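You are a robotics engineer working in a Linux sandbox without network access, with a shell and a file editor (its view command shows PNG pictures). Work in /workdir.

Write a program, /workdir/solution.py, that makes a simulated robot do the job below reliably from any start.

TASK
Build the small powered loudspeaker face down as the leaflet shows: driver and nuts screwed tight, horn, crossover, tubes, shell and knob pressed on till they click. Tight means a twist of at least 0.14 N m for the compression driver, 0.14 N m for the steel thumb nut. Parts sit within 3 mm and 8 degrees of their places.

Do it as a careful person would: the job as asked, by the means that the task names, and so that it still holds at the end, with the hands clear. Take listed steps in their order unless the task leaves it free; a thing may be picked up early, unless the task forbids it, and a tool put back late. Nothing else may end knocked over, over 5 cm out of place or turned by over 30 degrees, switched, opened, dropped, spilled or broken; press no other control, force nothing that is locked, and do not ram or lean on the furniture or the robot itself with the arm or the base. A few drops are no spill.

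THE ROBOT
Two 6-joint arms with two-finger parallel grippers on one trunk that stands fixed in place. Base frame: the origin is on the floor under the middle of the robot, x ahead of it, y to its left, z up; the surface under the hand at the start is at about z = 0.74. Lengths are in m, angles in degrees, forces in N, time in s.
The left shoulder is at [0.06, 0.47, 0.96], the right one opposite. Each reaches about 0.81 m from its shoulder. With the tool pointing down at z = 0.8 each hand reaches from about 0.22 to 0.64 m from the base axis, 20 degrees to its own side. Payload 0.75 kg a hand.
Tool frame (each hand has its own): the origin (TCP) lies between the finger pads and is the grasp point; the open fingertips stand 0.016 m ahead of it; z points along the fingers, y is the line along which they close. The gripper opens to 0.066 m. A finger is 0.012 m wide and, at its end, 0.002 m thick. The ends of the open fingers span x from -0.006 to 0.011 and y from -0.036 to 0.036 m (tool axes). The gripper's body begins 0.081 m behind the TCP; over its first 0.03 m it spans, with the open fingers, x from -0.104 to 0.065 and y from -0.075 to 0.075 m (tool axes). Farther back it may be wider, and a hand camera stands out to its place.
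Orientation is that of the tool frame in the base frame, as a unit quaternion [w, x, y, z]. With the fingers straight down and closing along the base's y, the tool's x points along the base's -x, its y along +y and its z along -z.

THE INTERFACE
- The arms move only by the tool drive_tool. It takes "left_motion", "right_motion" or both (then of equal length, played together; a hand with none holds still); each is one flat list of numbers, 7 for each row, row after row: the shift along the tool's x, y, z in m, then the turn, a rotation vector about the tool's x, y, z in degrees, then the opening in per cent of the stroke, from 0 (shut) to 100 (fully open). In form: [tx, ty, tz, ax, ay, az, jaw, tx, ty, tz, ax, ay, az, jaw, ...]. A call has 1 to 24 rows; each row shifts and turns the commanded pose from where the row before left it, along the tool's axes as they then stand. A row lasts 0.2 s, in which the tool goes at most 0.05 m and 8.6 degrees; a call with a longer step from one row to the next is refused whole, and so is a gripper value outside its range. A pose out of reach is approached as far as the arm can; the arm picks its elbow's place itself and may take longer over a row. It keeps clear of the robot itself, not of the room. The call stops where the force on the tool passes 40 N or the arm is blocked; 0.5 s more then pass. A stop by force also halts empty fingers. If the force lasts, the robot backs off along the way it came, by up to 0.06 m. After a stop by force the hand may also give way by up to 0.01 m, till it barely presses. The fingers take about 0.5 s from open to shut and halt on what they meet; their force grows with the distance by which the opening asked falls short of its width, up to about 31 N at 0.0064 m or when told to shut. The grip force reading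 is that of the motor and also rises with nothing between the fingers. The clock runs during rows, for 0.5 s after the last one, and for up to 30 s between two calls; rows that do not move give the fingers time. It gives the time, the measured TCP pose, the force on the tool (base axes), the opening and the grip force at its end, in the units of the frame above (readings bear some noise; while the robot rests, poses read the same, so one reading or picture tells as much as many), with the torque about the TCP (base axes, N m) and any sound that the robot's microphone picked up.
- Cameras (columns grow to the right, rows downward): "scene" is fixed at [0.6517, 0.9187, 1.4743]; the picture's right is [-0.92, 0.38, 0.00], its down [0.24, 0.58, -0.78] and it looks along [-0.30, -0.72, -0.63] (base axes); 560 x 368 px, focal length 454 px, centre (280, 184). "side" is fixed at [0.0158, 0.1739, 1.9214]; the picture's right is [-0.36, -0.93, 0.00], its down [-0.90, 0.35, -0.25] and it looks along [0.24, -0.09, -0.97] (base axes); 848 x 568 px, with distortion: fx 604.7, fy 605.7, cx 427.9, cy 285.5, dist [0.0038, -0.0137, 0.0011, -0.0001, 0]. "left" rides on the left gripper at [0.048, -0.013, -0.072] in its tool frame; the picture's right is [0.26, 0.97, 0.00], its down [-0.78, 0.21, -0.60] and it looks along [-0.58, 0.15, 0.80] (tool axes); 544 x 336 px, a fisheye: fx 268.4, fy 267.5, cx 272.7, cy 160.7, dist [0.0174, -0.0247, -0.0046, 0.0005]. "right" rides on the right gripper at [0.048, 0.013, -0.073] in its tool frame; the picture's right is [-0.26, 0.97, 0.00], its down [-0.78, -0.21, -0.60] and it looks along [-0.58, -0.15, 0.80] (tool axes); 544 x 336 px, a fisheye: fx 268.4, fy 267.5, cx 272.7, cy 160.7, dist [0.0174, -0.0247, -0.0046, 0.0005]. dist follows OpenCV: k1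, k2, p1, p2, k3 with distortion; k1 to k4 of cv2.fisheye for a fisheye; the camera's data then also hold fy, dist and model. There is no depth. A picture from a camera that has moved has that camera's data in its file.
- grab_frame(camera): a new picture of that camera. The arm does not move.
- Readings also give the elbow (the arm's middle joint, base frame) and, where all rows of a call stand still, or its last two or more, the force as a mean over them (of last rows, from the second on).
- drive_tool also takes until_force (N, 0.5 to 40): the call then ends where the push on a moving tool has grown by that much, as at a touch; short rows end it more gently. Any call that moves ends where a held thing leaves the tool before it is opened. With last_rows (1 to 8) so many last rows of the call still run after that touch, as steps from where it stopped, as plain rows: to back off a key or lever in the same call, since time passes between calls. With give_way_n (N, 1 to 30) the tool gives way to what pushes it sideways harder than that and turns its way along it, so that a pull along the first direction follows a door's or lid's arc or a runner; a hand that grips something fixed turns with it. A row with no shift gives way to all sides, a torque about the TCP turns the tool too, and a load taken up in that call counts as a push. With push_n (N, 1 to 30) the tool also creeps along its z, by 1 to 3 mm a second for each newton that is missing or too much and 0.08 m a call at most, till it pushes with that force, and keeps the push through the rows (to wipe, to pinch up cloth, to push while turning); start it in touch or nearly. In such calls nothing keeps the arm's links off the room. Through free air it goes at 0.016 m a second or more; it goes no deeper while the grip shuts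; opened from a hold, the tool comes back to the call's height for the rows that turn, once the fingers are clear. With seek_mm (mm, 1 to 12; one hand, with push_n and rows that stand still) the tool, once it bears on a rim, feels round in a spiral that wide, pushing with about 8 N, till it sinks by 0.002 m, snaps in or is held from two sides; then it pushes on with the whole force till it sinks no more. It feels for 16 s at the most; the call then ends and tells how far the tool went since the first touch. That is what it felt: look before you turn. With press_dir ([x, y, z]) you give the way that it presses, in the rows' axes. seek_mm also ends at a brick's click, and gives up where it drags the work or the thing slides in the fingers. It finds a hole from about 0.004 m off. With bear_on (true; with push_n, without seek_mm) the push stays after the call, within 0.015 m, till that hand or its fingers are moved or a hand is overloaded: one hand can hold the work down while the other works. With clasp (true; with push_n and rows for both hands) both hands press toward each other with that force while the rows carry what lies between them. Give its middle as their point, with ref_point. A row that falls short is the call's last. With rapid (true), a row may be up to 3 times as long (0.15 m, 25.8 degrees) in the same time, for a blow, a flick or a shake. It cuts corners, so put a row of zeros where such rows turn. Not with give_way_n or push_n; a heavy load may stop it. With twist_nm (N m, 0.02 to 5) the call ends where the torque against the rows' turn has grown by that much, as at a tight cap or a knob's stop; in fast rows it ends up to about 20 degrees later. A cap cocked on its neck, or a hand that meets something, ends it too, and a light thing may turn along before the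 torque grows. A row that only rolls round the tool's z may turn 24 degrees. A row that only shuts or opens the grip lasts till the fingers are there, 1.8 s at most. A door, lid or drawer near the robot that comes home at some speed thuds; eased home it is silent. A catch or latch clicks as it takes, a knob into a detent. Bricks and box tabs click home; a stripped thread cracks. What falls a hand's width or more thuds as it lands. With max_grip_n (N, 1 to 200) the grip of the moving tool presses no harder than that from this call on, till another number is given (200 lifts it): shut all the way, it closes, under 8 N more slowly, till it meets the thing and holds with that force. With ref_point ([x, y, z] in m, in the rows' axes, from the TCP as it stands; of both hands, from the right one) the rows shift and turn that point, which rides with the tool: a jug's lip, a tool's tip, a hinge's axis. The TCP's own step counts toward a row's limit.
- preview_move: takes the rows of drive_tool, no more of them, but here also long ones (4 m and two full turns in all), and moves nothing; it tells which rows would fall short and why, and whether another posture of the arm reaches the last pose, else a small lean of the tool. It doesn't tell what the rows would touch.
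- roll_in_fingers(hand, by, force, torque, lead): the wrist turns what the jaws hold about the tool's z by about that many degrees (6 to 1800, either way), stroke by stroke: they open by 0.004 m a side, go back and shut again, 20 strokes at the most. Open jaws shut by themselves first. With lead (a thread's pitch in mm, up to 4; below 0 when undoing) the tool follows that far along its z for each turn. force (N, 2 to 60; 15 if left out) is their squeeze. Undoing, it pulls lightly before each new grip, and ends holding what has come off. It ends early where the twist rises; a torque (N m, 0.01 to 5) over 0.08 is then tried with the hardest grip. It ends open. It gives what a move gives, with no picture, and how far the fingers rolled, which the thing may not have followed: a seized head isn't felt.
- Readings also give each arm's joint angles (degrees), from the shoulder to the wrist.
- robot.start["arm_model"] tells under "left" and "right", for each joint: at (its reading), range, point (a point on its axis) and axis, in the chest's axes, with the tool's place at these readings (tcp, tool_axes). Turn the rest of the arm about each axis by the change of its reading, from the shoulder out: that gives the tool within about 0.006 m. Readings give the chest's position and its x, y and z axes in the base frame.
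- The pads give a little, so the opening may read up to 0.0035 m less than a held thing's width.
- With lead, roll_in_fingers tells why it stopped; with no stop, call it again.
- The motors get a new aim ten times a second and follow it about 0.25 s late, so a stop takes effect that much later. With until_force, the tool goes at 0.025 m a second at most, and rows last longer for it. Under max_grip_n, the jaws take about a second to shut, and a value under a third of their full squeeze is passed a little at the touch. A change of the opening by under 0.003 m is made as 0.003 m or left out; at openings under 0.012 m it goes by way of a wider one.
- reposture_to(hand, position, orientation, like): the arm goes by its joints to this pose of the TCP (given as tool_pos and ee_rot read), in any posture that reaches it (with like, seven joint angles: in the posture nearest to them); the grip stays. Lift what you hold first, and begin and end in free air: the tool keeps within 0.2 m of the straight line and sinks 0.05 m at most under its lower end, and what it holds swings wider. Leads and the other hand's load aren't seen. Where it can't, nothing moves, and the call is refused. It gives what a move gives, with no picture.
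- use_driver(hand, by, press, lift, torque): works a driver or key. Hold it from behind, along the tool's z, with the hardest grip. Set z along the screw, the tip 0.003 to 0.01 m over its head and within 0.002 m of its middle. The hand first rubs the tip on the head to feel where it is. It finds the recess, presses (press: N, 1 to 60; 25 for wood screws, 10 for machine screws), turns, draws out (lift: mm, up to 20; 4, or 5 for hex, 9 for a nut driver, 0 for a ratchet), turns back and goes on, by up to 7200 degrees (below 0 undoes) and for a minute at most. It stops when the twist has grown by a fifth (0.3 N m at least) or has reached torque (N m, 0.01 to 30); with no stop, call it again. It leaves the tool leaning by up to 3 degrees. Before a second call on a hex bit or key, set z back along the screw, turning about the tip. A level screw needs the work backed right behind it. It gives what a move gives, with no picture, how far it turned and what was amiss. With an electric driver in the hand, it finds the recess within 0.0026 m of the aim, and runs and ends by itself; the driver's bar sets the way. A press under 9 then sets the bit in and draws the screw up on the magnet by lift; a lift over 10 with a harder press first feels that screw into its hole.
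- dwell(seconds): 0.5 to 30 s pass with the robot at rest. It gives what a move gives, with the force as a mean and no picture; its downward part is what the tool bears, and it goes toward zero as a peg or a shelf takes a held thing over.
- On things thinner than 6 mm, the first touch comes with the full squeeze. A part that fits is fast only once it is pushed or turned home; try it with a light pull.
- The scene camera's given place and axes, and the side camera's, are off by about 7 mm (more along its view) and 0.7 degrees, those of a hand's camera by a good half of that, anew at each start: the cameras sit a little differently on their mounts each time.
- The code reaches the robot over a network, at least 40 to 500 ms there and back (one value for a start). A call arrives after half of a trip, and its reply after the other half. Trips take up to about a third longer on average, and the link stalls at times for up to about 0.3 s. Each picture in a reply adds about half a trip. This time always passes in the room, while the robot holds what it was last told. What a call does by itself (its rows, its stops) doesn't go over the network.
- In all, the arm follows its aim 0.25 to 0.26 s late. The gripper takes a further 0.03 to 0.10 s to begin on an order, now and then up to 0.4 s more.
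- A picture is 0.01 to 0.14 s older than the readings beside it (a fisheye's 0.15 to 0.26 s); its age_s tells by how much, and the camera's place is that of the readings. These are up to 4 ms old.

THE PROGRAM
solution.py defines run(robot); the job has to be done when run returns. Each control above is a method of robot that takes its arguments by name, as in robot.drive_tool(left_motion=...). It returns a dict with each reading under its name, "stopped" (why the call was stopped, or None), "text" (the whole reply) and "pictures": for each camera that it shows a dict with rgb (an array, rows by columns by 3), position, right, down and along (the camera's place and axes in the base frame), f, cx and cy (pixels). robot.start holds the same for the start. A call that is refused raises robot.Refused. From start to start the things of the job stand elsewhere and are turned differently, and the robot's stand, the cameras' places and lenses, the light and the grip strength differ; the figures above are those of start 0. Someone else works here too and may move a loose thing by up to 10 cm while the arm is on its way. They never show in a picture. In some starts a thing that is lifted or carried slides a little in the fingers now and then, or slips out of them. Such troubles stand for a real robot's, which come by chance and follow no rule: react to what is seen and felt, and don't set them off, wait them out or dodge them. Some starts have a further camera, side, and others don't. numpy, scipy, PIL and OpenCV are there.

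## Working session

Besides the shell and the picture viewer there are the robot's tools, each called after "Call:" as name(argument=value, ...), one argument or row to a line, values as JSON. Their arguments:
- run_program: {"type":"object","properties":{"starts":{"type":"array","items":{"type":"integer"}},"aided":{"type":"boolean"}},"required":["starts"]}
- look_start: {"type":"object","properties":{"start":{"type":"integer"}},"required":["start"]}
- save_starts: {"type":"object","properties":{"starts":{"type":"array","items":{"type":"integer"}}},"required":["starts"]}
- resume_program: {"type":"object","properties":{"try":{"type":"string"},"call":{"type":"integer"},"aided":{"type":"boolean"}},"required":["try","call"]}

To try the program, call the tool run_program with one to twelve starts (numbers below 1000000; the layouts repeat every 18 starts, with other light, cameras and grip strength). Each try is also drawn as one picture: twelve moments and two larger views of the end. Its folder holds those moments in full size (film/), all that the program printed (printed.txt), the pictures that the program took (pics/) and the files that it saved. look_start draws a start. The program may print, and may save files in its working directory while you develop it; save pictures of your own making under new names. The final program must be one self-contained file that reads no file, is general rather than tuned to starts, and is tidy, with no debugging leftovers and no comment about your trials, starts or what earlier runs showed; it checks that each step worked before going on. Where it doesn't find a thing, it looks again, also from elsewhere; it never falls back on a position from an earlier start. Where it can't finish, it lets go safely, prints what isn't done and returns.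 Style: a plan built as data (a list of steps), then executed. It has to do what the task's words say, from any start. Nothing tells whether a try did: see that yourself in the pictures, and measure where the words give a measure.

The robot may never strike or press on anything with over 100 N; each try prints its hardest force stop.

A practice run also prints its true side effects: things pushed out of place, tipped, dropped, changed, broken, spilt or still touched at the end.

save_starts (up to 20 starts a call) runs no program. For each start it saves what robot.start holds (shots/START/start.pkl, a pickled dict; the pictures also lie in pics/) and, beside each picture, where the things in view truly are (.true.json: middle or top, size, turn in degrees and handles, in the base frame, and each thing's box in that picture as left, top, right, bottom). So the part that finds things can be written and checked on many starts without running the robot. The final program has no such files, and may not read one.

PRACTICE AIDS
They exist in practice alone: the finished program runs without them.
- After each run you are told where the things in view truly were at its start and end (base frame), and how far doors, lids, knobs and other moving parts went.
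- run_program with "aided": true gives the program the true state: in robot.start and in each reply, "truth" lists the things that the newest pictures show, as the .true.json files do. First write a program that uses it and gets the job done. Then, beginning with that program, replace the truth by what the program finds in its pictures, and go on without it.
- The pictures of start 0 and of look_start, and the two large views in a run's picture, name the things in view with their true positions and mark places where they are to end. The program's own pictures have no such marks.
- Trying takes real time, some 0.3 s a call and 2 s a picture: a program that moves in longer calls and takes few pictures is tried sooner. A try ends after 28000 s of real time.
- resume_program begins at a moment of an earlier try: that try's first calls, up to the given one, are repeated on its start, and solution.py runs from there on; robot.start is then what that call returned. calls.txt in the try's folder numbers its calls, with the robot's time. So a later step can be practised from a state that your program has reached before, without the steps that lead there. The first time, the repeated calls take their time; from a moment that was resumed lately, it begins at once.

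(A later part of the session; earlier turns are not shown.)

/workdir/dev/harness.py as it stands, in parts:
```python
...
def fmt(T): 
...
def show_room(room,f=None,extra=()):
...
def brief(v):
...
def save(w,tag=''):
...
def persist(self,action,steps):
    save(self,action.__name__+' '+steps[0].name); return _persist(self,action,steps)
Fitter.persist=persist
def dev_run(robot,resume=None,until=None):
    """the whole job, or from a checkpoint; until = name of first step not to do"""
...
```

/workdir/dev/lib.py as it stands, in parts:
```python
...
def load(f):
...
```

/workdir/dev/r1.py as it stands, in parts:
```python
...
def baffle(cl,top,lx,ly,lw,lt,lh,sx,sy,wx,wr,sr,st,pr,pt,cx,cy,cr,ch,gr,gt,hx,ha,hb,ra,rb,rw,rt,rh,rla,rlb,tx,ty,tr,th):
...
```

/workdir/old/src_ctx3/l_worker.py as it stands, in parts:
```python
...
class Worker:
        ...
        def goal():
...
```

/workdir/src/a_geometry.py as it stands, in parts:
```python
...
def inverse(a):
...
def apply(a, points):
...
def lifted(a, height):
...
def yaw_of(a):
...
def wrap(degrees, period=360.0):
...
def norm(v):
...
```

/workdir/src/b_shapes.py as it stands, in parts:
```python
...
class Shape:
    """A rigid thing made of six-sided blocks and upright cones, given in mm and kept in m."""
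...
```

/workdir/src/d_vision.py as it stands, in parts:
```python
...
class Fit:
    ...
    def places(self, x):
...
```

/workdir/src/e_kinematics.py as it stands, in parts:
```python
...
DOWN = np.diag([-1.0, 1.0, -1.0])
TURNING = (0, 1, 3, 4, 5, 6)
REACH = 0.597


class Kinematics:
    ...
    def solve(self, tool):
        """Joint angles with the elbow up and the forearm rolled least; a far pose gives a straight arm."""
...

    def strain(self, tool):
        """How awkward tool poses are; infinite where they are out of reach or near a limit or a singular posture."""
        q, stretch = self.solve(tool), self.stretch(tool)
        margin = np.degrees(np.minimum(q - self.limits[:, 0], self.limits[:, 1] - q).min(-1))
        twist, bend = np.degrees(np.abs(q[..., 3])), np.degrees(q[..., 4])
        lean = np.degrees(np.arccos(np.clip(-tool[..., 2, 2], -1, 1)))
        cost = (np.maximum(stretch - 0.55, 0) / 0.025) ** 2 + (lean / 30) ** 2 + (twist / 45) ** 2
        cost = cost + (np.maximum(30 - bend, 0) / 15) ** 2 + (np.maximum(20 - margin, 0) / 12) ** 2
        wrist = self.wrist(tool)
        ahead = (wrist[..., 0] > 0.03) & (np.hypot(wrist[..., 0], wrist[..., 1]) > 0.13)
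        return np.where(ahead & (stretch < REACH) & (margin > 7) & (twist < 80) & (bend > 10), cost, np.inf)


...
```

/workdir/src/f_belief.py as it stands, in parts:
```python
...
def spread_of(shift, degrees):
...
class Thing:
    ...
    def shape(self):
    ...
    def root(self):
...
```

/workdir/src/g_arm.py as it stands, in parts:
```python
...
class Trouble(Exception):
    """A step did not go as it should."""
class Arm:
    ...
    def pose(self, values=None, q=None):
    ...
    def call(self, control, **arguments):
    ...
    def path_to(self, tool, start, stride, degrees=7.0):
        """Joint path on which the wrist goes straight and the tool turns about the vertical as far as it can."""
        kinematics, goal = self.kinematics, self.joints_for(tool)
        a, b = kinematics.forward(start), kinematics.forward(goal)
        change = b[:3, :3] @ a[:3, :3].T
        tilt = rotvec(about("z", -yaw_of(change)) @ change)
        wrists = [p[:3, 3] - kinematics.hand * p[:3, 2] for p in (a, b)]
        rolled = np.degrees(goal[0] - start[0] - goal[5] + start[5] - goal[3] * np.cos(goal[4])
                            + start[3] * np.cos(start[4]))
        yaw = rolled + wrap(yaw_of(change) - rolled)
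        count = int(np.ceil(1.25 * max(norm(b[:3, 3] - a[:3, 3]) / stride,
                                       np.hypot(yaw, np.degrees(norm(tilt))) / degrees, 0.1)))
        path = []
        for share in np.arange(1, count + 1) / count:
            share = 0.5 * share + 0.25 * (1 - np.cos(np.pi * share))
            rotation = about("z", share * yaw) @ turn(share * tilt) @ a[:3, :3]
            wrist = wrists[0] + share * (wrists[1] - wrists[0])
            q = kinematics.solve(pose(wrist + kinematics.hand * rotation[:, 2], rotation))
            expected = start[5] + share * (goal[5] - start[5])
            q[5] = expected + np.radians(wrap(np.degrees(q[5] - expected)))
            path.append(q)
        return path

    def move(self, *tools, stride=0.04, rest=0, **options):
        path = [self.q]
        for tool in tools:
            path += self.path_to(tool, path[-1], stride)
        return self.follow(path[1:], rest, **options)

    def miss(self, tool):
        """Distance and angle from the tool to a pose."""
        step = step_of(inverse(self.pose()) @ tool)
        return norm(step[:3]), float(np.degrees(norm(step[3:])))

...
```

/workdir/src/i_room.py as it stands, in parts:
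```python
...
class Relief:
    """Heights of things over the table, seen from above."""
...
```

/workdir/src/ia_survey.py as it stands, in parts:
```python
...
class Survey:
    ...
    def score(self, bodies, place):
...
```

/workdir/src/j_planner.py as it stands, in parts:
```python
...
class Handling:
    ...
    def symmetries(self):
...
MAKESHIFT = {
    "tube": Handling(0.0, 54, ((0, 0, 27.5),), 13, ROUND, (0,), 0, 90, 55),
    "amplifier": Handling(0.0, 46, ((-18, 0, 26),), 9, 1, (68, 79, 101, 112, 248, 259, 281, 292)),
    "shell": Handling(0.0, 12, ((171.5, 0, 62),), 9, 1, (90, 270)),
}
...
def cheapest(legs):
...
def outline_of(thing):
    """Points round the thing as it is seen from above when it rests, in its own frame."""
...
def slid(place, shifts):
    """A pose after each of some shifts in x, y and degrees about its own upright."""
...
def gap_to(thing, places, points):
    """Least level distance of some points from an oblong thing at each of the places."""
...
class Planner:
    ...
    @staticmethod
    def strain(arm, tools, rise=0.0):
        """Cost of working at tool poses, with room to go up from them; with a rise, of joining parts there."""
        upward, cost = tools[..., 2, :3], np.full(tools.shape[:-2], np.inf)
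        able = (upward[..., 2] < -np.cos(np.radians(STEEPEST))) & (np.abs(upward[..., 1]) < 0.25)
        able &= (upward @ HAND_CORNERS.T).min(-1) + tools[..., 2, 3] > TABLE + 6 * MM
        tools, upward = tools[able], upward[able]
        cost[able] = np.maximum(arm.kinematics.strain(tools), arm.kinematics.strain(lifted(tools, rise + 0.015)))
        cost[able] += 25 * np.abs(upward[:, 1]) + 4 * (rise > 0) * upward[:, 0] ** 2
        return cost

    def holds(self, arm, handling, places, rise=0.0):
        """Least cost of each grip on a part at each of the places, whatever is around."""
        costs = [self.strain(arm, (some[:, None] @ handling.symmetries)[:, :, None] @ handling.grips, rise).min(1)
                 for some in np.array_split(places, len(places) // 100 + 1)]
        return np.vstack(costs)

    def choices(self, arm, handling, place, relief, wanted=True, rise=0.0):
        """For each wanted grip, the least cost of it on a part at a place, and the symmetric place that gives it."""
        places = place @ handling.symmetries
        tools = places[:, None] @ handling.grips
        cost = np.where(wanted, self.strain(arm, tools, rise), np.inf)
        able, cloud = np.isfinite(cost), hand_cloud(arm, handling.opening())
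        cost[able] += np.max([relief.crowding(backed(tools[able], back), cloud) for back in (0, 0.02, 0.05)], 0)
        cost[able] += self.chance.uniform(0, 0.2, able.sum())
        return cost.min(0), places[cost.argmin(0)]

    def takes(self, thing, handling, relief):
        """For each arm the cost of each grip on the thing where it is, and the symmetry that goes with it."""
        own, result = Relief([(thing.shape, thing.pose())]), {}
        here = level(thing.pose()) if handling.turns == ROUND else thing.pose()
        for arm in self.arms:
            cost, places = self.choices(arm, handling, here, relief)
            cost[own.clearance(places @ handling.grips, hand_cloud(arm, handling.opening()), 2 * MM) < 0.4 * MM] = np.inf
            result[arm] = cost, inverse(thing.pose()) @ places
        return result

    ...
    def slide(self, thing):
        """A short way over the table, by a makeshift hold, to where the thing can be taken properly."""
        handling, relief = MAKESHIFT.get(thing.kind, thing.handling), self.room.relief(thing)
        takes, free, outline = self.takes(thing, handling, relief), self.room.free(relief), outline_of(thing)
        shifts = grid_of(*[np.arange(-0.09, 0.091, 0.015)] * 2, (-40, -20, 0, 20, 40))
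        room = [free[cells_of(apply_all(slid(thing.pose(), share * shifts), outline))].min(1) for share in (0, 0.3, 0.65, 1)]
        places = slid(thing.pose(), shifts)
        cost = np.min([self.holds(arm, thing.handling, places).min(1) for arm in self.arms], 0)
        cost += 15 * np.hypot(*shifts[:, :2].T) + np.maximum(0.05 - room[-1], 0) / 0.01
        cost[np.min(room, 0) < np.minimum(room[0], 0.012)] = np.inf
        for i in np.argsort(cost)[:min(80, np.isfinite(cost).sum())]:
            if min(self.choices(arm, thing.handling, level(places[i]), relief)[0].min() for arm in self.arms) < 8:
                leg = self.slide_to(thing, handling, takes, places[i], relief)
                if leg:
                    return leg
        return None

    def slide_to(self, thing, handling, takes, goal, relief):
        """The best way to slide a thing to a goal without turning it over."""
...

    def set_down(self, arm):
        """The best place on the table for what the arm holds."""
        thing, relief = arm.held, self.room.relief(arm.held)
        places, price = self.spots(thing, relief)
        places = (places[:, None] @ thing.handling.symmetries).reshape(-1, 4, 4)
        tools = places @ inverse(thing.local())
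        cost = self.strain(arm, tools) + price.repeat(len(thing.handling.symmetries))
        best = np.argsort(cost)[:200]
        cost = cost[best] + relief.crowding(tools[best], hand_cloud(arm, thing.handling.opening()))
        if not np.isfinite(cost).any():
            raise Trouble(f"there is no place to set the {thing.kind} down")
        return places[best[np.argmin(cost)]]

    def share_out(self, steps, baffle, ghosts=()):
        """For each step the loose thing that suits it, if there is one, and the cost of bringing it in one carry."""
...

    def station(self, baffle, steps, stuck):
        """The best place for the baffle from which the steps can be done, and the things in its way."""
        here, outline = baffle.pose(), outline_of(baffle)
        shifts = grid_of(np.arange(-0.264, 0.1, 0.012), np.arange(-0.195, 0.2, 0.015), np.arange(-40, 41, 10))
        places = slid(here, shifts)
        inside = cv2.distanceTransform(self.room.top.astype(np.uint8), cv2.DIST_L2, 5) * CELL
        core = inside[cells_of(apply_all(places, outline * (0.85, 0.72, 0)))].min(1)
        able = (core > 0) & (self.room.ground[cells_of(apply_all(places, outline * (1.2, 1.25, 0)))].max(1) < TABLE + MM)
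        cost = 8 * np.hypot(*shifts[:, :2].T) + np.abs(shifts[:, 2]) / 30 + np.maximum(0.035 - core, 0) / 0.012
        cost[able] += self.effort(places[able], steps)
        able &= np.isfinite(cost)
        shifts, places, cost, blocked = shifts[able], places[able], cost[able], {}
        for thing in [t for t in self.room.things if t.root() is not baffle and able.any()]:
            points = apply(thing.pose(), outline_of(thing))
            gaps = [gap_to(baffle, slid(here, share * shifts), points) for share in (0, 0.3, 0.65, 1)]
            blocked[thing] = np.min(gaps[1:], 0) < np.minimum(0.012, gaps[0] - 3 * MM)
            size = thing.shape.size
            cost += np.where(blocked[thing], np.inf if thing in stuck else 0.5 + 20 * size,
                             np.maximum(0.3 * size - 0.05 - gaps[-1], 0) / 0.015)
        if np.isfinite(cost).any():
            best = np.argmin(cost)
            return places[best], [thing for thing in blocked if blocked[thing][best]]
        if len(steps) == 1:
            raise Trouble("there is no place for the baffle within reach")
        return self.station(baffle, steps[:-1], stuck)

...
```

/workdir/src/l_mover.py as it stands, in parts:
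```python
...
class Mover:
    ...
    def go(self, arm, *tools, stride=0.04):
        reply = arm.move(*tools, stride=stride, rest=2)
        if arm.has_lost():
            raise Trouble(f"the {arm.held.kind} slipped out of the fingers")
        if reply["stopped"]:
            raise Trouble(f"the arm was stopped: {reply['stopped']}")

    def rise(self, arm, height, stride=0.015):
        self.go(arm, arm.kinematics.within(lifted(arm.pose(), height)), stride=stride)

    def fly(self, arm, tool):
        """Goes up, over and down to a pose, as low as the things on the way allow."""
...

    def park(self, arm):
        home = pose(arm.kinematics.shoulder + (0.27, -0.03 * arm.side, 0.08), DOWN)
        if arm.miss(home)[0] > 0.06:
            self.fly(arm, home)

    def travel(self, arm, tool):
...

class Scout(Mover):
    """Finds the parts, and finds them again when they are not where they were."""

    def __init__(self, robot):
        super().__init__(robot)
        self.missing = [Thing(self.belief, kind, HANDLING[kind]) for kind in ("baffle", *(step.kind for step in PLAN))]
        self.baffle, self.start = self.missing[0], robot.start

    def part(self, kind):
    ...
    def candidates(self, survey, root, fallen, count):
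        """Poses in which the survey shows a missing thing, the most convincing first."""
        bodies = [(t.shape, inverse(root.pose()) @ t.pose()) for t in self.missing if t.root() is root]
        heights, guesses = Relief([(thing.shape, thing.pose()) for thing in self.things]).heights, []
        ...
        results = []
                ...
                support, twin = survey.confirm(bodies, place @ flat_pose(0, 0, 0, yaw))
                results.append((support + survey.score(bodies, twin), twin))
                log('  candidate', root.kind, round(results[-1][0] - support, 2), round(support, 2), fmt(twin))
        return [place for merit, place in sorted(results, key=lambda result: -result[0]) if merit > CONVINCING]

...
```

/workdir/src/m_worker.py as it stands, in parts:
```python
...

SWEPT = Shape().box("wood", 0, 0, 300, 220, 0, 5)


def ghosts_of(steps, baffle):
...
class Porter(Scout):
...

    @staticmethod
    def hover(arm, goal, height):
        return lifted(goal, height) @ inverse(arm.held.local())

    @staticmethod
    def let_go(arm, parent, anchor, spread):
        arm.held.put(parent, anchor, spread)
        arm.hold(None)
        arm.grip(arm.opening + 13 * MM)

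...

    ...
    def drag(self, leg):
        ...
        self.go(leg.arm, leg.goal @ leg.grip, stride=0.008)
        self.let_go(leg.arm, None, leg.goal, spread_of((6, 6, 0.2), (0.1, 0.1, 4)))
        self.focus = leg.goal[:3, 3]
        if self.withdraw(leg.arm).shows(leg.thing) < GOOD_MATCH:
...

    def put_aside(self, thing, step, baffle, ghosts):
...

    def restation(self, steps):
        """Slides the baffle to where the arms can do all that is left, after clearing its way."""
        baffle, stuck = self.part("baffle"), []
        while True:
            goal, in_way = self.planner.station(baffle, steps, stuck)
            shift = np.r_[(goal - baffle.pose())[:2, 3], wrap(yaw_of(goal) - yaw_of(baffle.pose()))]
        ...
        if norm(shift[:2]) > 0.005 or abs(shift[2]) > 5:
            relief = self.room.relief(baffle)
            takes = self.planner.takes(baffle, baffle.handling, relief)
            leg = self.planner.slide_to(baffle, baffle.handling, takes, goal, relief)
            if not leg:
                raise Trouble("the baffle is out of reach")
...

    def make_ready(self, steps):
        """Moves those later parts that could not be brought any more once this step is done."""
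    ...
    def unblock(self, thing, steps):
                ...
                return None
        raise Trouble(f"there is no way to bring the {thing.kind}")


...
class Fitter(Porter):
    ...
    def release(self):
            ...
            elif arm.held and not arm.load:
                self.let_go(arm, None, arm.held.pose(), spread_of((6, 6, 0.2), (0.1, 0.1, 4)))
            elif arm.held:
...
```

```bash
cd /workdir; python3 - <<'E'
def sub(p,*pairs):
    s=open(p).read()
    for a,b in pairs:
        assert s.count(a)==1,(p,a,s.count(a)); s=s.replace(a,b)
    open(p,'w').write(s)
open('dev/ed.py','w').write('''def sub(p,*pairs):
    p='/workdir/'+p; s=open(p).read()
    for a,b in pairs:
        assert s.count(a)==1,(p,a,s.count(a)); s=s.replace(a,b)
    open(p,'w').write(s)
''')
sub('src/e_kinematics.py',
('REACH = 0.597\n','REACH, SHOULDER_LIFT = 0.597, 12.6\n'),
('''    def strain(self, tool):
        """How awkward tool poses are; infinite where they are out of reach or near a limit or a singular posture."""
''','''    def burden(self, tool, q, load):
        """Torque of gravity on the shoulder at many poses."""
        outward = np.stack([np.cos(q[..., 0]), np.sin(q[..., 0]), 0 * q[..., 0]], -1)
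        wrist, tip = ((point * outward).sum(-1) for point in (self.wrist(tool), tool[..., :3, 3] - self.shoulder))
        return 9.81 * (0.775 * self.upper * np.sin(q[..., 1] + self.crook) + 0.815 * wrist + (0.36 + load) * tip)

    def strain(self, tool, load=0.0):
        """How awkward tool poses are; infinite where they are beyond the arm or near a limit or a singular posture."""
'''),
('''        wrist = self.wrist(tool)
        ahead = (wrist[..., 0] > 0.03) & (np.hypot(wrist[..., 0], wrist[..., 1]) > 0.13)
        return np.where(ahead & (stretch < REACH) & (margin > 7) & (twist < 80) & (bend > 10), cost, np.inf)
''','''        wrist, spare = self.wrist(tool), SHOULDER_LIFT - self.burden(tool, q, load)
        able = (wrist[..., 0] > 0.03) & (np.hypot(wrist[..., 0], wrist[..., 1]) > 0.13) & (stretch < REACH)
        able &= (spare > 0) & (margin > 7) & (twist < 80) & (bend > 10)
        return np.where(able, cost + (np.maximum(0.7 - spare, 0) / 0.3) ** 2, np.inf)
'''))
sub('src/g_arm.py',
('''        path = []
        for share in np.arange(1, count + 1) / count:
            share = 0.5 * share + 0.25 * (1 - np.cos(np.pi * share))
''','''        path, shares = [], np.arange(1, count + 1) / count
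        shares = 0.5 * shares + 0.25 * (1 - np.cos(np.pi * shares))
        for share in shares:
'''),
('''            path.append(q)
        return path
''','''            path.append(q)
        twists, bends = np.degrees(np.transpose(path)[3:5])
        if np.abs(twists).max() > 82 or bends.min() < 9 or np.abs(np.diff([start, *path], axis=0)).max() > 0.45:
            for q, share in zip(path, shares):
                q[3:] = start[3:] + share * (goal[3:] - start[3:])
        return path
'''),
('''        """Joint path on which the wrist goes straight and the tool turns about the vertical as far as it can."""
''','''        """Joint path on which the wrist goes straight and the tool turns about the vertical as far as it can.

        Where that would twist the forearm round, the hand's joints turn evenly instead.
        """
'''),
('''    def miss(self, tool):''','''    def is_wound(self):
        """Whether the forearm has rolled over into the other posture."""
        return abs(self.reply[self.hand + "_joint angles"][4]) > 110

    def unwind(self, tool):
        q = self.kinematics.solve(tool)
        x, y, z, w = Rotation.from_matrix(tool[:3, :3]).as_quat()
        self.call("reposture_to", hand=self.hand, position=tool[:3, 3].tolist(), orientation=[w, x, y, z],
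                  like=np.insert(np.degrees(q * self.kinematics.signs), 2, 0).tolist())
        self.halted = True

    def miss(self, tool):'''))
sub('src/l_mover.py',
('''            raise Trouble(f"the arm was stopped: {reply['stopped']}")
''','''            raise Trouble(f"the arm was stopped: {reply['stopped']}")
        if arm.is_wound():
            arm.unwind(self.home(arm))
            raise Trouble("the forearm rolled over")
'''),
('''    def park(self, arm):
        home = pose(arm.kinematics.shoulder + (0.27, -0.03 * arm.side, 0.08), DOWN)
        if arm.miss(home)[0] > 0.06:
            self.fly(arm, home)
''','''    @staticmethod
    def home(arm):
        return pose(arm.kinematics.shoulder + (0.27, -0.03 * arm.side, 0.08), DOWN)

    def park(self, arm):
        if arm.miss(self.home(arm))[0] > 0.06:
            self.fly(arm, self.home(arm))
'''),
('''                results.append((support + survey.score(bodies, twin), twin))
''','''                results.append((support + survey.score(bodies, twin) + 0.12 * is_as_before(root, twin), twin))
'''),
('''class Scout(Mover):''','''def is_as_before(thing, place):
    """Whether a place is turned about as the thing was when last seen, if it has been."""
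    change = thing.pose()[:3, :3].T @ place[:3, :3]
    return thing.pose()[2, 3] > 0.5 and change[2, 2] > 0.7 and (thing.handling.turns > 1 or change[0, 0] > 0.5)


class Scout(Mover):'''))
sub('src/j_planner.py',
('''    def strain(arm, tools, rise=0.0):''','''    def strain(arm, tools, rise=0.0, load=0.0):'''),
('''np.maximum(arm.kinematics.strain(tools), arm.kinematics.strain(lifted(tools, rise + 0.015)))''',
 '''np.max([arm.kinematics.strain(lifted(tools, up), load) for up in (0, rise + 0.015)], 0)'''),
('''        costs = [self.strain(arm, (some[:, None] @ handling.symmetries)[:, :, None] @ handling.grips, rise).min(1)
                 for some in np.array_split(places, len(places) // 100 + 1)]
        return np.vstack(costs)
''','''        twins = np.array_split(places[:, None, None] @ handling.symmetries[:, None], len(places) // 100 + 1)
        return np.vstack([self.strain(arm, some @ handling.grips, rise, handling.mass).min(1) for some in twins])
'''),
('''self.strain(arm, tools, rise), np.inf)''','''self.strain(arm, tools, rise, handling.mass), np.inf)'''),
('''        cost = self.strain(arm, tools) + price.repeat''','''        cost = self.strain(arm, tools, 0, arm.load) + price.repeat'''),
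('''        own, result = Relief([(thing.shape, thing.pose())]), {}
''','''        own, result = Relief([(t.shape, t.pose()) for t in self.room.things if thing in (t, t.root())]), {}
'''),
('''        handling, relief = MAKESHIFT.get(thing.kind, thing.handling), self.room.relief(thing)
''','''        handling, relief = MAKESHIFT.get(thing.kind, replace(thing.handling, mass=0)), self.room.relief(thing)
'''),
('''    def set_down(self, arm):''','''    def tow(self, baffle, goal):
        """The best way to slide the baffle to a goal, by its rim or by a stout part on it."""
        legs, relief = [], self.room.relief(baffle)
        for thing in [t for t in self.room.things if t is baffle or t.root() is baffle and t.handling.mass > 0.2]:
            for handling in (replace(thing.handling, mass=0), *[MAKESHIFT[k] for k in MAKESHIFT if k == thing.kind]):
                local = inverse(baffle.pose()) @ thing.pose()
                leg = self.slide_to(thing, handling, self.takes(thing, handling, self.room.relief(thing)), goal @ local,
                                    relief)
                if leg:
                    legs.append(replace(leg, thing=baffle, twin=np.eye(4), grip=local @ leg.twin @ leg.grip, goal=goal))
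        return cheapest(legs)

    def set_down(self, arm):'''),
('''    def station(self, baffle, steps, stuck):
        """The best place for the baffle from which the steps can be done, and the things in its way."""
''','''    def station(self, baffle, steps, stuck, cramped=None):
        """The best place for the baffle from which the steps can be done, and the things in its way.

        It stays off the things that are stuck, and well off one that is cramped.
        """
'''),
('''            size = thing.shape.size
''','''            size = thing.shape.size
            cost += (thing is cramped) * np.maximum(0.08 - gaps[-1], 0) / 0.004
'''),
('''        return self.station(baffle, steps[:-1], stuck)''','''        return self.station(baffle, steps[:-1], stuck, cramped)'''))
sub('src/m_worker.py',
('''        self.let_go(leg.arm, None, leg.goal, spread_of((6, 6, 0.2), (0.1, 0.1, 4)))
''','''        self.let_go(leg.arm, None, pose((*leg.thing.pose()[:2, 3], leg.goal[2, 3]), leg.goal[:3, :3]), AFTER_SLIDING)
'''),
('''self.let_go(arm, None, arm.held.pose(), spread_of((6, 6, 0.2), (0.1, 0.1, 4)))''','''self.let_go(arm, None, arm.held.pose(), AFTER_SLIDING)'''),
('''SWEPT = Shape().box("wood", 0, 0, 300, 220, 0, 5)
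''','''SWEPT = Shape().box("wood", 0, 0, 300, 220, 0, 5)
AFTER_SLIDING = spread_of((6, 6, 0.2), (0.1, 0.1, 4))
'''),
('''    def restation(self, steps):''','''    def restation(self, steps, cramped=None):'''),
('''        baffle, stuck = self.part("baffle"), []
''','''        baffle, stuck = self.part("baffle"), [cramped]
'''),
('''self.planner.station(baffle, steps, stuck)''','''self.planner.station(baffle, steps, stuck, cramped)'''),
('''            relief = self.room.relief(baffle)
            takes = self.planner.takes(baffle, baffle.handling, relief)
            leg = self.planner.slide_to(baffle, baffle.handling, takes, goal, relief)
''','''            leg = self.planner.tow(baffle, goal)
'''),
('''        raise Trouble(f"there is no way to bring the {thing.kind}")
''','''        if gap_to(self.baffle, baffle[None], apply(thing.pose(), outline_of(thing)))[0] > 0.06:
            raise Trouble(f"there is no way to bring the {thing.kind}")
        return self.restation(steps, thing)
'''))
E
cat dev/p4.py; cat dev/rp.py
```

```text
"""dry run of the planner on the surveyed layouts"""
from harness import *
import harness; harness.log=lambda *a:None
def load_found(s):
    w=pickle.load(open(f'/tmp/found{s}.pkl','rb')); tr=start_truth(s)
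    for t in w.things:
        i=min((i for i,(k,T) in enumerate(tr) if k==t.kind),key=lambda i:norm(tr[i][1][:3,3]-t.pose()[:3,3])); t.put(None,tr.pop(i)[1],ON_TABLE)
    return w
def dry(s):
    w=load_found(s); out=[]; ims=[]
    def tl(T): return '%.0f'%angle_between(-T[:3,2],UP)
    def carry(leg,tag=''):
        out.append(f"{tag}{leg.thing.kind[:3]}{leg.arm.hand[0].upper()}{tl(leg.thing.pose()@leg.twin@leg.grip)}/{tl(leg.goal@leg.grip)}{'' if leg.last else '>'}"); leg.thing.put(None,leg.goal,ON_TABLE); w.cur=leg.thing
    def seat(arm,step,site): w.cur.put(w.part(step.base),site,SEATED); w.placed[step]=w.cur; w.sites[step]=site; w.arms[0].clicks+=1
    def screw(step):
        a,y,sp=w.planner.stroke(w.placed[step]); out.append(f'({a and a.hand[0]}{sp:.0f})')
    nop=lambda *a:None
    w.carry,w.seat,w.drag,w.screw,w.inspect=carry,seat,lambda leg:carry(leg,'~'),screw,nop; t0=time.time()
    try:
        w.restation(PLAN); ims.append(show_room(w.room))
        for i,st in enumerate(PLAN):
            w.fit(PLAN[i:])
            if st.kind=='shell':
                out.append('poke'+'/'.join('%.0f'%min(w.planner.poke(a,apply(w.placed[st].pose(),np.array(p)*MM),0)[1] for a in w.arms) for p in st.click.points))
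    except Trouble as e: out.append('FAIL '+str(e)); ims=[show_room(w.room)]; del w.carry,w.seat,w.drag,w.screw,w.inspect; pickle.dump(w,open(f'/tmp/w{s}.pkl','wb'))
    print(s,'%.0fs'%(time.time()-t0),' '.join(out),flush=True); return ims
if __name__=='__main__':
    from multiprocessing import Pool
    mont(sum(Pool(2).map(dry,list(map(int,sys.argv[1:])) or range(18),1),[]),'/workdir/view/a.png',4,.6)
"""offline replay of a run's replies from a checkpoint: rp.py run cpN"""
from harness import *
import harness,faulthandler
class End(Exception): pass
class Tape:
    Refused=End
    def __init__(s,run,n):
        s.run,s.n,s.calls,s.truth=run,n,{},[]
        with open(f'/workdir/runs/{run}/calls.pkl','rb') as fh:
            try:
                while 1: c=pickle.load(fh); s.calls[c[0]]=c
            except EOFError: pass
    def grab_frame(s,camera):
        s.n+=1; f=f'/workdir/runs/{s.run}/fit/{s.n:04d}.pkl'
        if not os.path.exists(f): raise End(s.n)
        d=pickle.load(open(f,'rb')); s.truth=d[5]; return {'pictures':{camera:d[6]}}
    def drive_tool(s,**kw):
        s.n+=1
        if s.n not in s.calls: raise End(s.n)
        return dict(s.calls[s.n][3],text=s.calls[s.n][3].get('text',''))
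def tape(run,n,verbose=True):
    os.makedirs('/tmp/rp',exist_ok=True); os.chdir('/tmp/rp'); harness.log=print if verbose else lambda *a:None
    w=pickle.load(open(f'/workdir/runs/{run}/cp{n}.pkl','rb')); r=Tape(run,n)
    for o in holders(w): o.robot=r
    return w
if __name__=='__main__':
    faulthandler.dump_traceback_later(100,exit=True)
    w=tape(sys.argv[1],int(sys.argv[2])); w.fit(PLAN[len(w.done):])
```

```bash
cd /workdir/dev; ls /tmp/found*.pkl | wc -l; sed -i 's/w.sites\[step\]=site; w.arms/w.sites[step]=site; w.progress[step]=Progress(); w.arms/; s/    return w$/    w.progress={}; return w/' p4.py; time OMP_NUM_THREADS=1 timeout 550 python3 p4.py 2>&1 | cut -c1-330; grep CHECKPOINT ../runs/021_start2[15]/log.txt
```

```text
28
0 32s horR0/0> nutR0/0> knoL0/0> ~bafL0/0 wooR32/32 nutL48/48> nutL0/0 (l330) nutL0/0 (l319) croR24/24 horR0/0 driR0/0 (r329) tubR2/2> tubR42/48 tubR42/48> tubR0/0 sheL0/0 poke0/0 ampR24/24 nutL8/8 (l320) nutR0/0 (r329) knoL8/8
1 36s nutL0/0> nutL16/16> ~bafL0/0 wooR24/24 nutL0/0 (l110) nutR16/16 (l319) croR8/8 horR0/0 driR0/0 (r319) ~tubR15/15 tubR10/10> tubR42/48 tubR42/48> tubR0/0 nutR0/0> sheL0/0 poke0/0 ampR16/16 nutL8/8 (l330) nutR8/8 (r319) knoR16/16
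2 28s horR0/0> tubL2/2> nutR0/0> knoL0/0> ~bafL0/0 wooR32/32 nutL0/0 (l330) nutL0/0 (l329) croR8/8 horR0/0 driR0/0 (r319) tubL50/40 tubL10/10> tubL42/48 sheL0/0 poke0/0 ~ampR16/16 ampR24/24 nutL0/0 (l320) nutR8/8 (r319) knoL8/8
3 27s tubL2/2> nutL0/0> ~bafL0/0 wooR24/24 nutR16/16 (l330) nutL8/8 (l329) croR8/8 horR8/8 driR8/8 (r329) tubR2/2> tubR50/40> tubR16/16 tubL50/40 sheL8/8 poke0/0 ampR0/0> ampR16/16 nutL16/16 (l319) nutR16/16 (r329) knoR16/16
5 23s wooR32/32> horR0/0> tubR2/2> nutL0/0> nutR32/32> knoR0/0> ~bafL16/16 wooR8/8 nutL0/0 (l329) nutL0/0> nutR16/16 (r169) croR0/0 horR0/0 driR0/0 (r330) tubR2/2> tubR50/40 tubR50/40 sheL32/32 poke0/0 ~ampR32/32 ampR8/8 nutL24/24 (r319) nutR0/0 (r330) knoR8/8
4 29s wooR16/16> horR0/0> nutL0/0> nutR0/0> knoL0/0> ~bafL0/0 wooR24/24 nutR24/24 (l330) nutL8/8 (l319) croR8/8 horR0/0 driR0/0 (r329) tubR42/48> tubR8/8 tubR42/48> tubR0/0 sheL8/8 poke0/0 ampR16/16 nutL0/0 (l319) nutR16/16 (r319) knoL16/16
6 26s wooR16/16> horR0/0> tubR6/6> nutR24/24> knoR16/16> ~bafL8/8 wooR8/8 nutL0/0 (l330) nutL8/8 (l319) croR16/16 horR0/0 driR0/0 (r329) tubR42/48> tubR16/16 tubR50/40 sheL16/16 poke0/0 ampR8/8> ampR8/8 nutL8/8 (l329) nutR8/8 (r329) knoR16/16
7 33s wooR32/32> horR0/0> driR16/16> tubR2/2> tubR2/2> nutL8/8> nutL0/0> nutL0/0> ~bafL0/0 wooR32/32 nutL0/0 (l320) nutL8/8 (l329) croR8/8 horR0/0 driR0/0 (r319) tubR50/40 tubR42/48 knoR0/0> sheL0/0 poke0/0 ampR8/8> ampR24/24 nutL0/0 (l329) nutL24/24 (r319) knoR16/16
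9 15s wooR32/32> horR0/0> driR16/16> nutL0/0> nutR0/0> ~bafL8/8 wooR8/8 nutL0/0 (l330) nutR8/8 (r319) croR0/0 horR0/0 driR0/0 (r330) tubR50/40 FAIL a tube is missing
8 51s nutL0/0> ~bafL0/0 wooR32/32 nutL0/0 (l320) nutL8/8 (l319) croR8/8 horR0/0 driR0/0 (r319) tubR42/48 tubR42/48> tubR0/0 nutL0/0> nutR0/0> knoL0/0> sheL0/0 poke0/0 ampR24/24 nutL0/0 (l319) nutR8/8 (r319) knoL16/16
11 28s nutL0/0> ~bafL8/8 wooR24/24 nutL0/0 (l330) nutL8/8 (l329) croR8/8 horR8/8 driR8/8 (r329) tubR2/2> tubR42/48> tubR16/16 tubR2/2> tubR42/48 knoR0/0> sheL8/8 poke0/0 ampR16/16 nutL0/0 (l319) nutR8/8 (r329) knoR16/16
10 60s wooR0/0> driR16/16> nutL0/0> nutL0/0> ~bafL0/0 wooR24/24 nutL0/0 (l330) nutL8/8 (l329) croR8/8 horR0/0 driR0/0 (r329) tubR2/2> tubR50/40> tubR16/16 tubR42/48 nutR0/0> knoL0/0> sheL8/8 poke0/0 ampR16/16 nutL0/0 (l319) nutR0/0 (r329) knoL24/24
12 10s wooR16/16> horR0/0> tubR42/48> nutR16/16> FAIL the baffle is out of reach
14 25s tubR6/6> nutR0/0> nutL0/0> nutL0/0> knoR0/0> ~bafL8/8 wooR32/32 nutL16/16 (l330) nutL0/0 (l329) croR8/8 horR0/0 driR0/0 (r319) tubR2/2> tubR42/48> tubR16/16 tubR42/48 sheL0/0 poke0/0 ampR24/24 nutL8/8 (l320) nutR8/8 (r319) knoR16/16
15 45s wooR0/0> horR0/0> nutR0/0> ~bafL0/0 wooR8/8 nutL0/0 (l330) nutR8/8 (r319) croR0/0 horR0/0 driR0/0 (r330) tubL2/2> tubL42/48> tubR16/16 tubR42/48> tubR0/0 nutL0/0> knoR0/0> sheL8/8 poke0/0 ampR0/0 nutL8/8 (l329) nutR8/8 (r330) knoR8/8
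13 76s wooR8/8> horR0/0> nutR0/0> knoR8/8> ~bafL0/0 wooR8/8 nutL0/0 (l330) nutR0/0 (r319) croR32/32 horR0/0 driR0/0 (r320) tubR2/2> tubR50/40 tubR2/2> tubR42/48> tubR0/0 nutR0/0> sheL8/8 poke0/0 ampR0/0 nutL16/16 (l329) nutR8/8 (r320) knoR0/0
16 23s tubL2/2> nutL24/24> nutL0/0> nutR0/0> ~bafL0/0 wooR32/32 nutL0/0 (l320) nutL0/0 (l159) croR8/8 horR0/0 driR0/0 (r319) tubL42/48> tubL24/24 tubR42/48> tubR0/0 sheL0/0 poke0/0 ampR32/32 nutL8/8 (l330) nutR8/8 (r329) knoR16/16
17 22s horR8/8> tubR42/48> nutL0/0> nutR0/0> nutL0/0> ~bafL0/0 wooR32/32 nutL0/0 (l330) nutL8/8 (l319) croR0/0 horR0/0 driR0/0 (r319) tubR0/0 tubR2/2> tubR50/40> tubR0/0 sheL0/0 poke0/0 ampR16/16 nutL0/0 (l319) nutR0/0 (r319) knoR8/8
../runs/021_start21/log.txt:CHECKPOINT 65 wrapped woofer
../runs/021_start21/log.txt:CHECKPOINT 92 wrapped woofer
../runs/021_start21/log.txt:CHECKPOINT 126 wrapped first woofer nut
../runs/021_start21/log.txt:CHECKPOINT 236 wrapped second woofer nut
../runs/021_start21/log.txt:CHECKPOINT 355 wrapped crossover
../runs/021_start21/log.txt:CHECKPOINT 398 wrapped horn
../runs/021_start21/log.txt:CHECKPOINT 436 wrapped compression driver
../runs/021_start21/log.txt:CHECKPOINT 530 wrapped first port tube
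../runs/021_start25/log.txt:CHECKPOINT 67 wrapped woofer
../runs/021_start25/log.txt:CHECKPOINT 211 wrapped woofer
../runs/021_start25/log.txt:CHECKPOINT 237 wrapped first woofer nut
../runs/021_start25/log.txt:CHECKPOINT 353 wrapped second woofer nut
../runs/021_start25/log.txt:CHECKPOINT 479 wrapped crossover
../runs/021_start25/log.txt:CHECKPOINT 508 wrapped horn
../runs/021_start25/log.txt:CHECKPOINT 538 wrapped compression driver
../runs/021_start25/log.txt:CHECKPOINT 623 wrapped first port tube
../runs/021_start25/log.txt:CHECKPOINT 657 wrapped second port tube
../runs/021_start25/log.txt:CHECKPOINT 694 wrapped rear shell
../runs/021_start25/log.txt:CHECKPOINT 735 wrapped amplifier plate
../runs/021_start25/log.txt:CHECKPOINT 780 wrapped first plate nut
../runs/021_start25/log.txt:CHECKPOINT 892 wrapped second plate nut
../runs/021_start25/log.txt:CHECKPOINT 1053 wrapped volume knob
real	4m56.385s
user	9m26.162s
sys	0m2.874s
```

```bash
cd /workdir/dev; cat > /tmp/a.py <<'E'
import sys; sys.path.insert(0,'/workdir/dev')
from harness import *
w=pickle.load(open('/tmp/w12.pkl','rb')); b=w.baffle
goal,inway=w.planner.station(b,PLAN,[None]); print(fmt(b.pose()),fmt(goal),[t.kind for t in inway])
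rel_=w.room.relief(b); tk=w.planner.takes(b,b.handling,rel_)
for a,(c,t) in tk.items(): print(a.hand,np.isfinite(c).sum(),c.min(), np.isfinite(c+w.planner.strain(a,goal@t@b.handling.grips)).sum())
for sh in (1,.7,.4):
    shift=np.r_[(goal - b.pose())[:2, 3], wrap(yaw_of(goal) - yaw_of(b.pose()))]
    print(sh,brief(w.planner.tow(b,slid(b.pose(),sh*shift[None])[0])))
show_room(w.room,'/workdir/view/a.png',[(b,goal)])
E
python3 /tmp/a.py
```

```text
(493.0,87.0,740.0) yaw -92.0 tilt 0.0 (409.0,-108.0,740.0) yaw -72.0 tilt 0.0 []
left 16 0.036164997460197905 0
right 0 inf 0
1 _
0.7 Leg(left baffle tilt 8 from (493.0,87.0,740.0) yaw -92.0 tilt 0.0 to (434.2,-49.5,740.0) yaw -78.0 tilt 0.0 cost 0.8 last=True)
0.4 Leg(left baffle tilt 0 from (493.0,87.0,740.0) yaw -92.0 tilt 0.0 to (459.4,9.0,740.0) yaw -84.0 tilt 0.0 cost 0.0 last=True)
```

View /workdir/view/a.png

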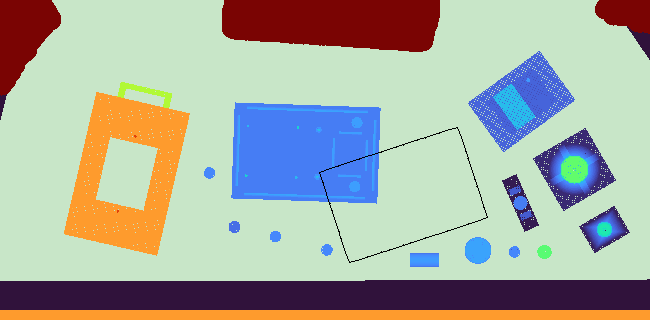

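```bash
cd /workdir/dev; python3 - <<'E'
from ed import sub
s=open('/workdir/src/m_worker.py').read()
a=s.index("    def restation(self, steps"); b=s.index("    def make_ready(self")
s=s[:a]+'''    def clear_way(self, steps, cramped):
        """Chooses where the baffle is to go and puts aside what is in its way; gives the shift to that place."""
        baffle, stuck = self.part("baffle"), [cramped]
        while True:
            goal, in_way = self.planner.station(baffle, steps, stuck, cramped)
            shift = np.r_[(goal - baffle.pose())[:2, 3], wrap(yaw_of(goal) - yaw_of(baffle.pose()))]
            swept = [(SWEPT, place) for place in slid(baffle.pose(), np.outer(np.linspace(0, 1, 5), shift))]
            uses = {thing: step for step, (thing, _) in self.planner.share_out(steps, goal).items()}
            for thing in sorted(in_way, key=lambda t: -t.shape.size):
                step = uses.get(thing)
                if not step or not self.put_aside(thing, step, goal, swept + ghosts_of(steps[:steps.index(step)], goal)):
                    stuck.append(thing)
                    break
            else:
                return shift

    def restation(self, steps, cramped=None):
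        """Slides the baffle, in stages if need be, to where the arms can do all that is left."""
        for _ in range(3):
            shift = self.clear_way(steps, cramped)
            if norm(shift[:2]) < 0.005 and abs(shift[2]) < 5:
                return
            for share in (1, 0.7, 0.4):
                leg = self.planner.tow(self.baffle, slid(self.baffle.pose(), share * shift[None])[0])
                if leg:
                    break
            else:
                raise Trouble("the baffle is out of reach")
            self.drag(leg)
            if share == 1:
                return

'''+s[b:]
open('/workdir/src/m_worker.py','w').write(s)
sub('dev/harness.py',("save(self,action.__name__+' '+steps[0].name)","save(self,steps[0].name)"))
E
OMP_NUM_THREADS=1 timeout 550 python3 p4.py 12 | cut -c1-330
cat > /workdir/solution.py <<'E'
import os, sys
os.environ["OMP_NUM_THREADS"]=os.environ["OPENBLAS_NUM_THREADS"]="1"
sys.path.insert(0,'/workdir/dev')
from harness import *
def run(robot):
    dev_run(robot,'/workdir/runs/021_start25/cp1053.pkl')
E
```

```text
12 37s wooR16/16> horR0/0> tubR42/48> nutR16/16> ~bafL8/8 nutR8/8> ~bafR0/0 wooR0/0 nutL0/0 (l319) nutR0/0 (r329) croR0/0 horR0/0 driR0/0 (r320) tubR0/0 tubR2/2> tubR42/48 sheL24/24 poke0/0 ampR0/0 nutL16/16 (r329) nutR0/0 (r320) knoL40/40
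```

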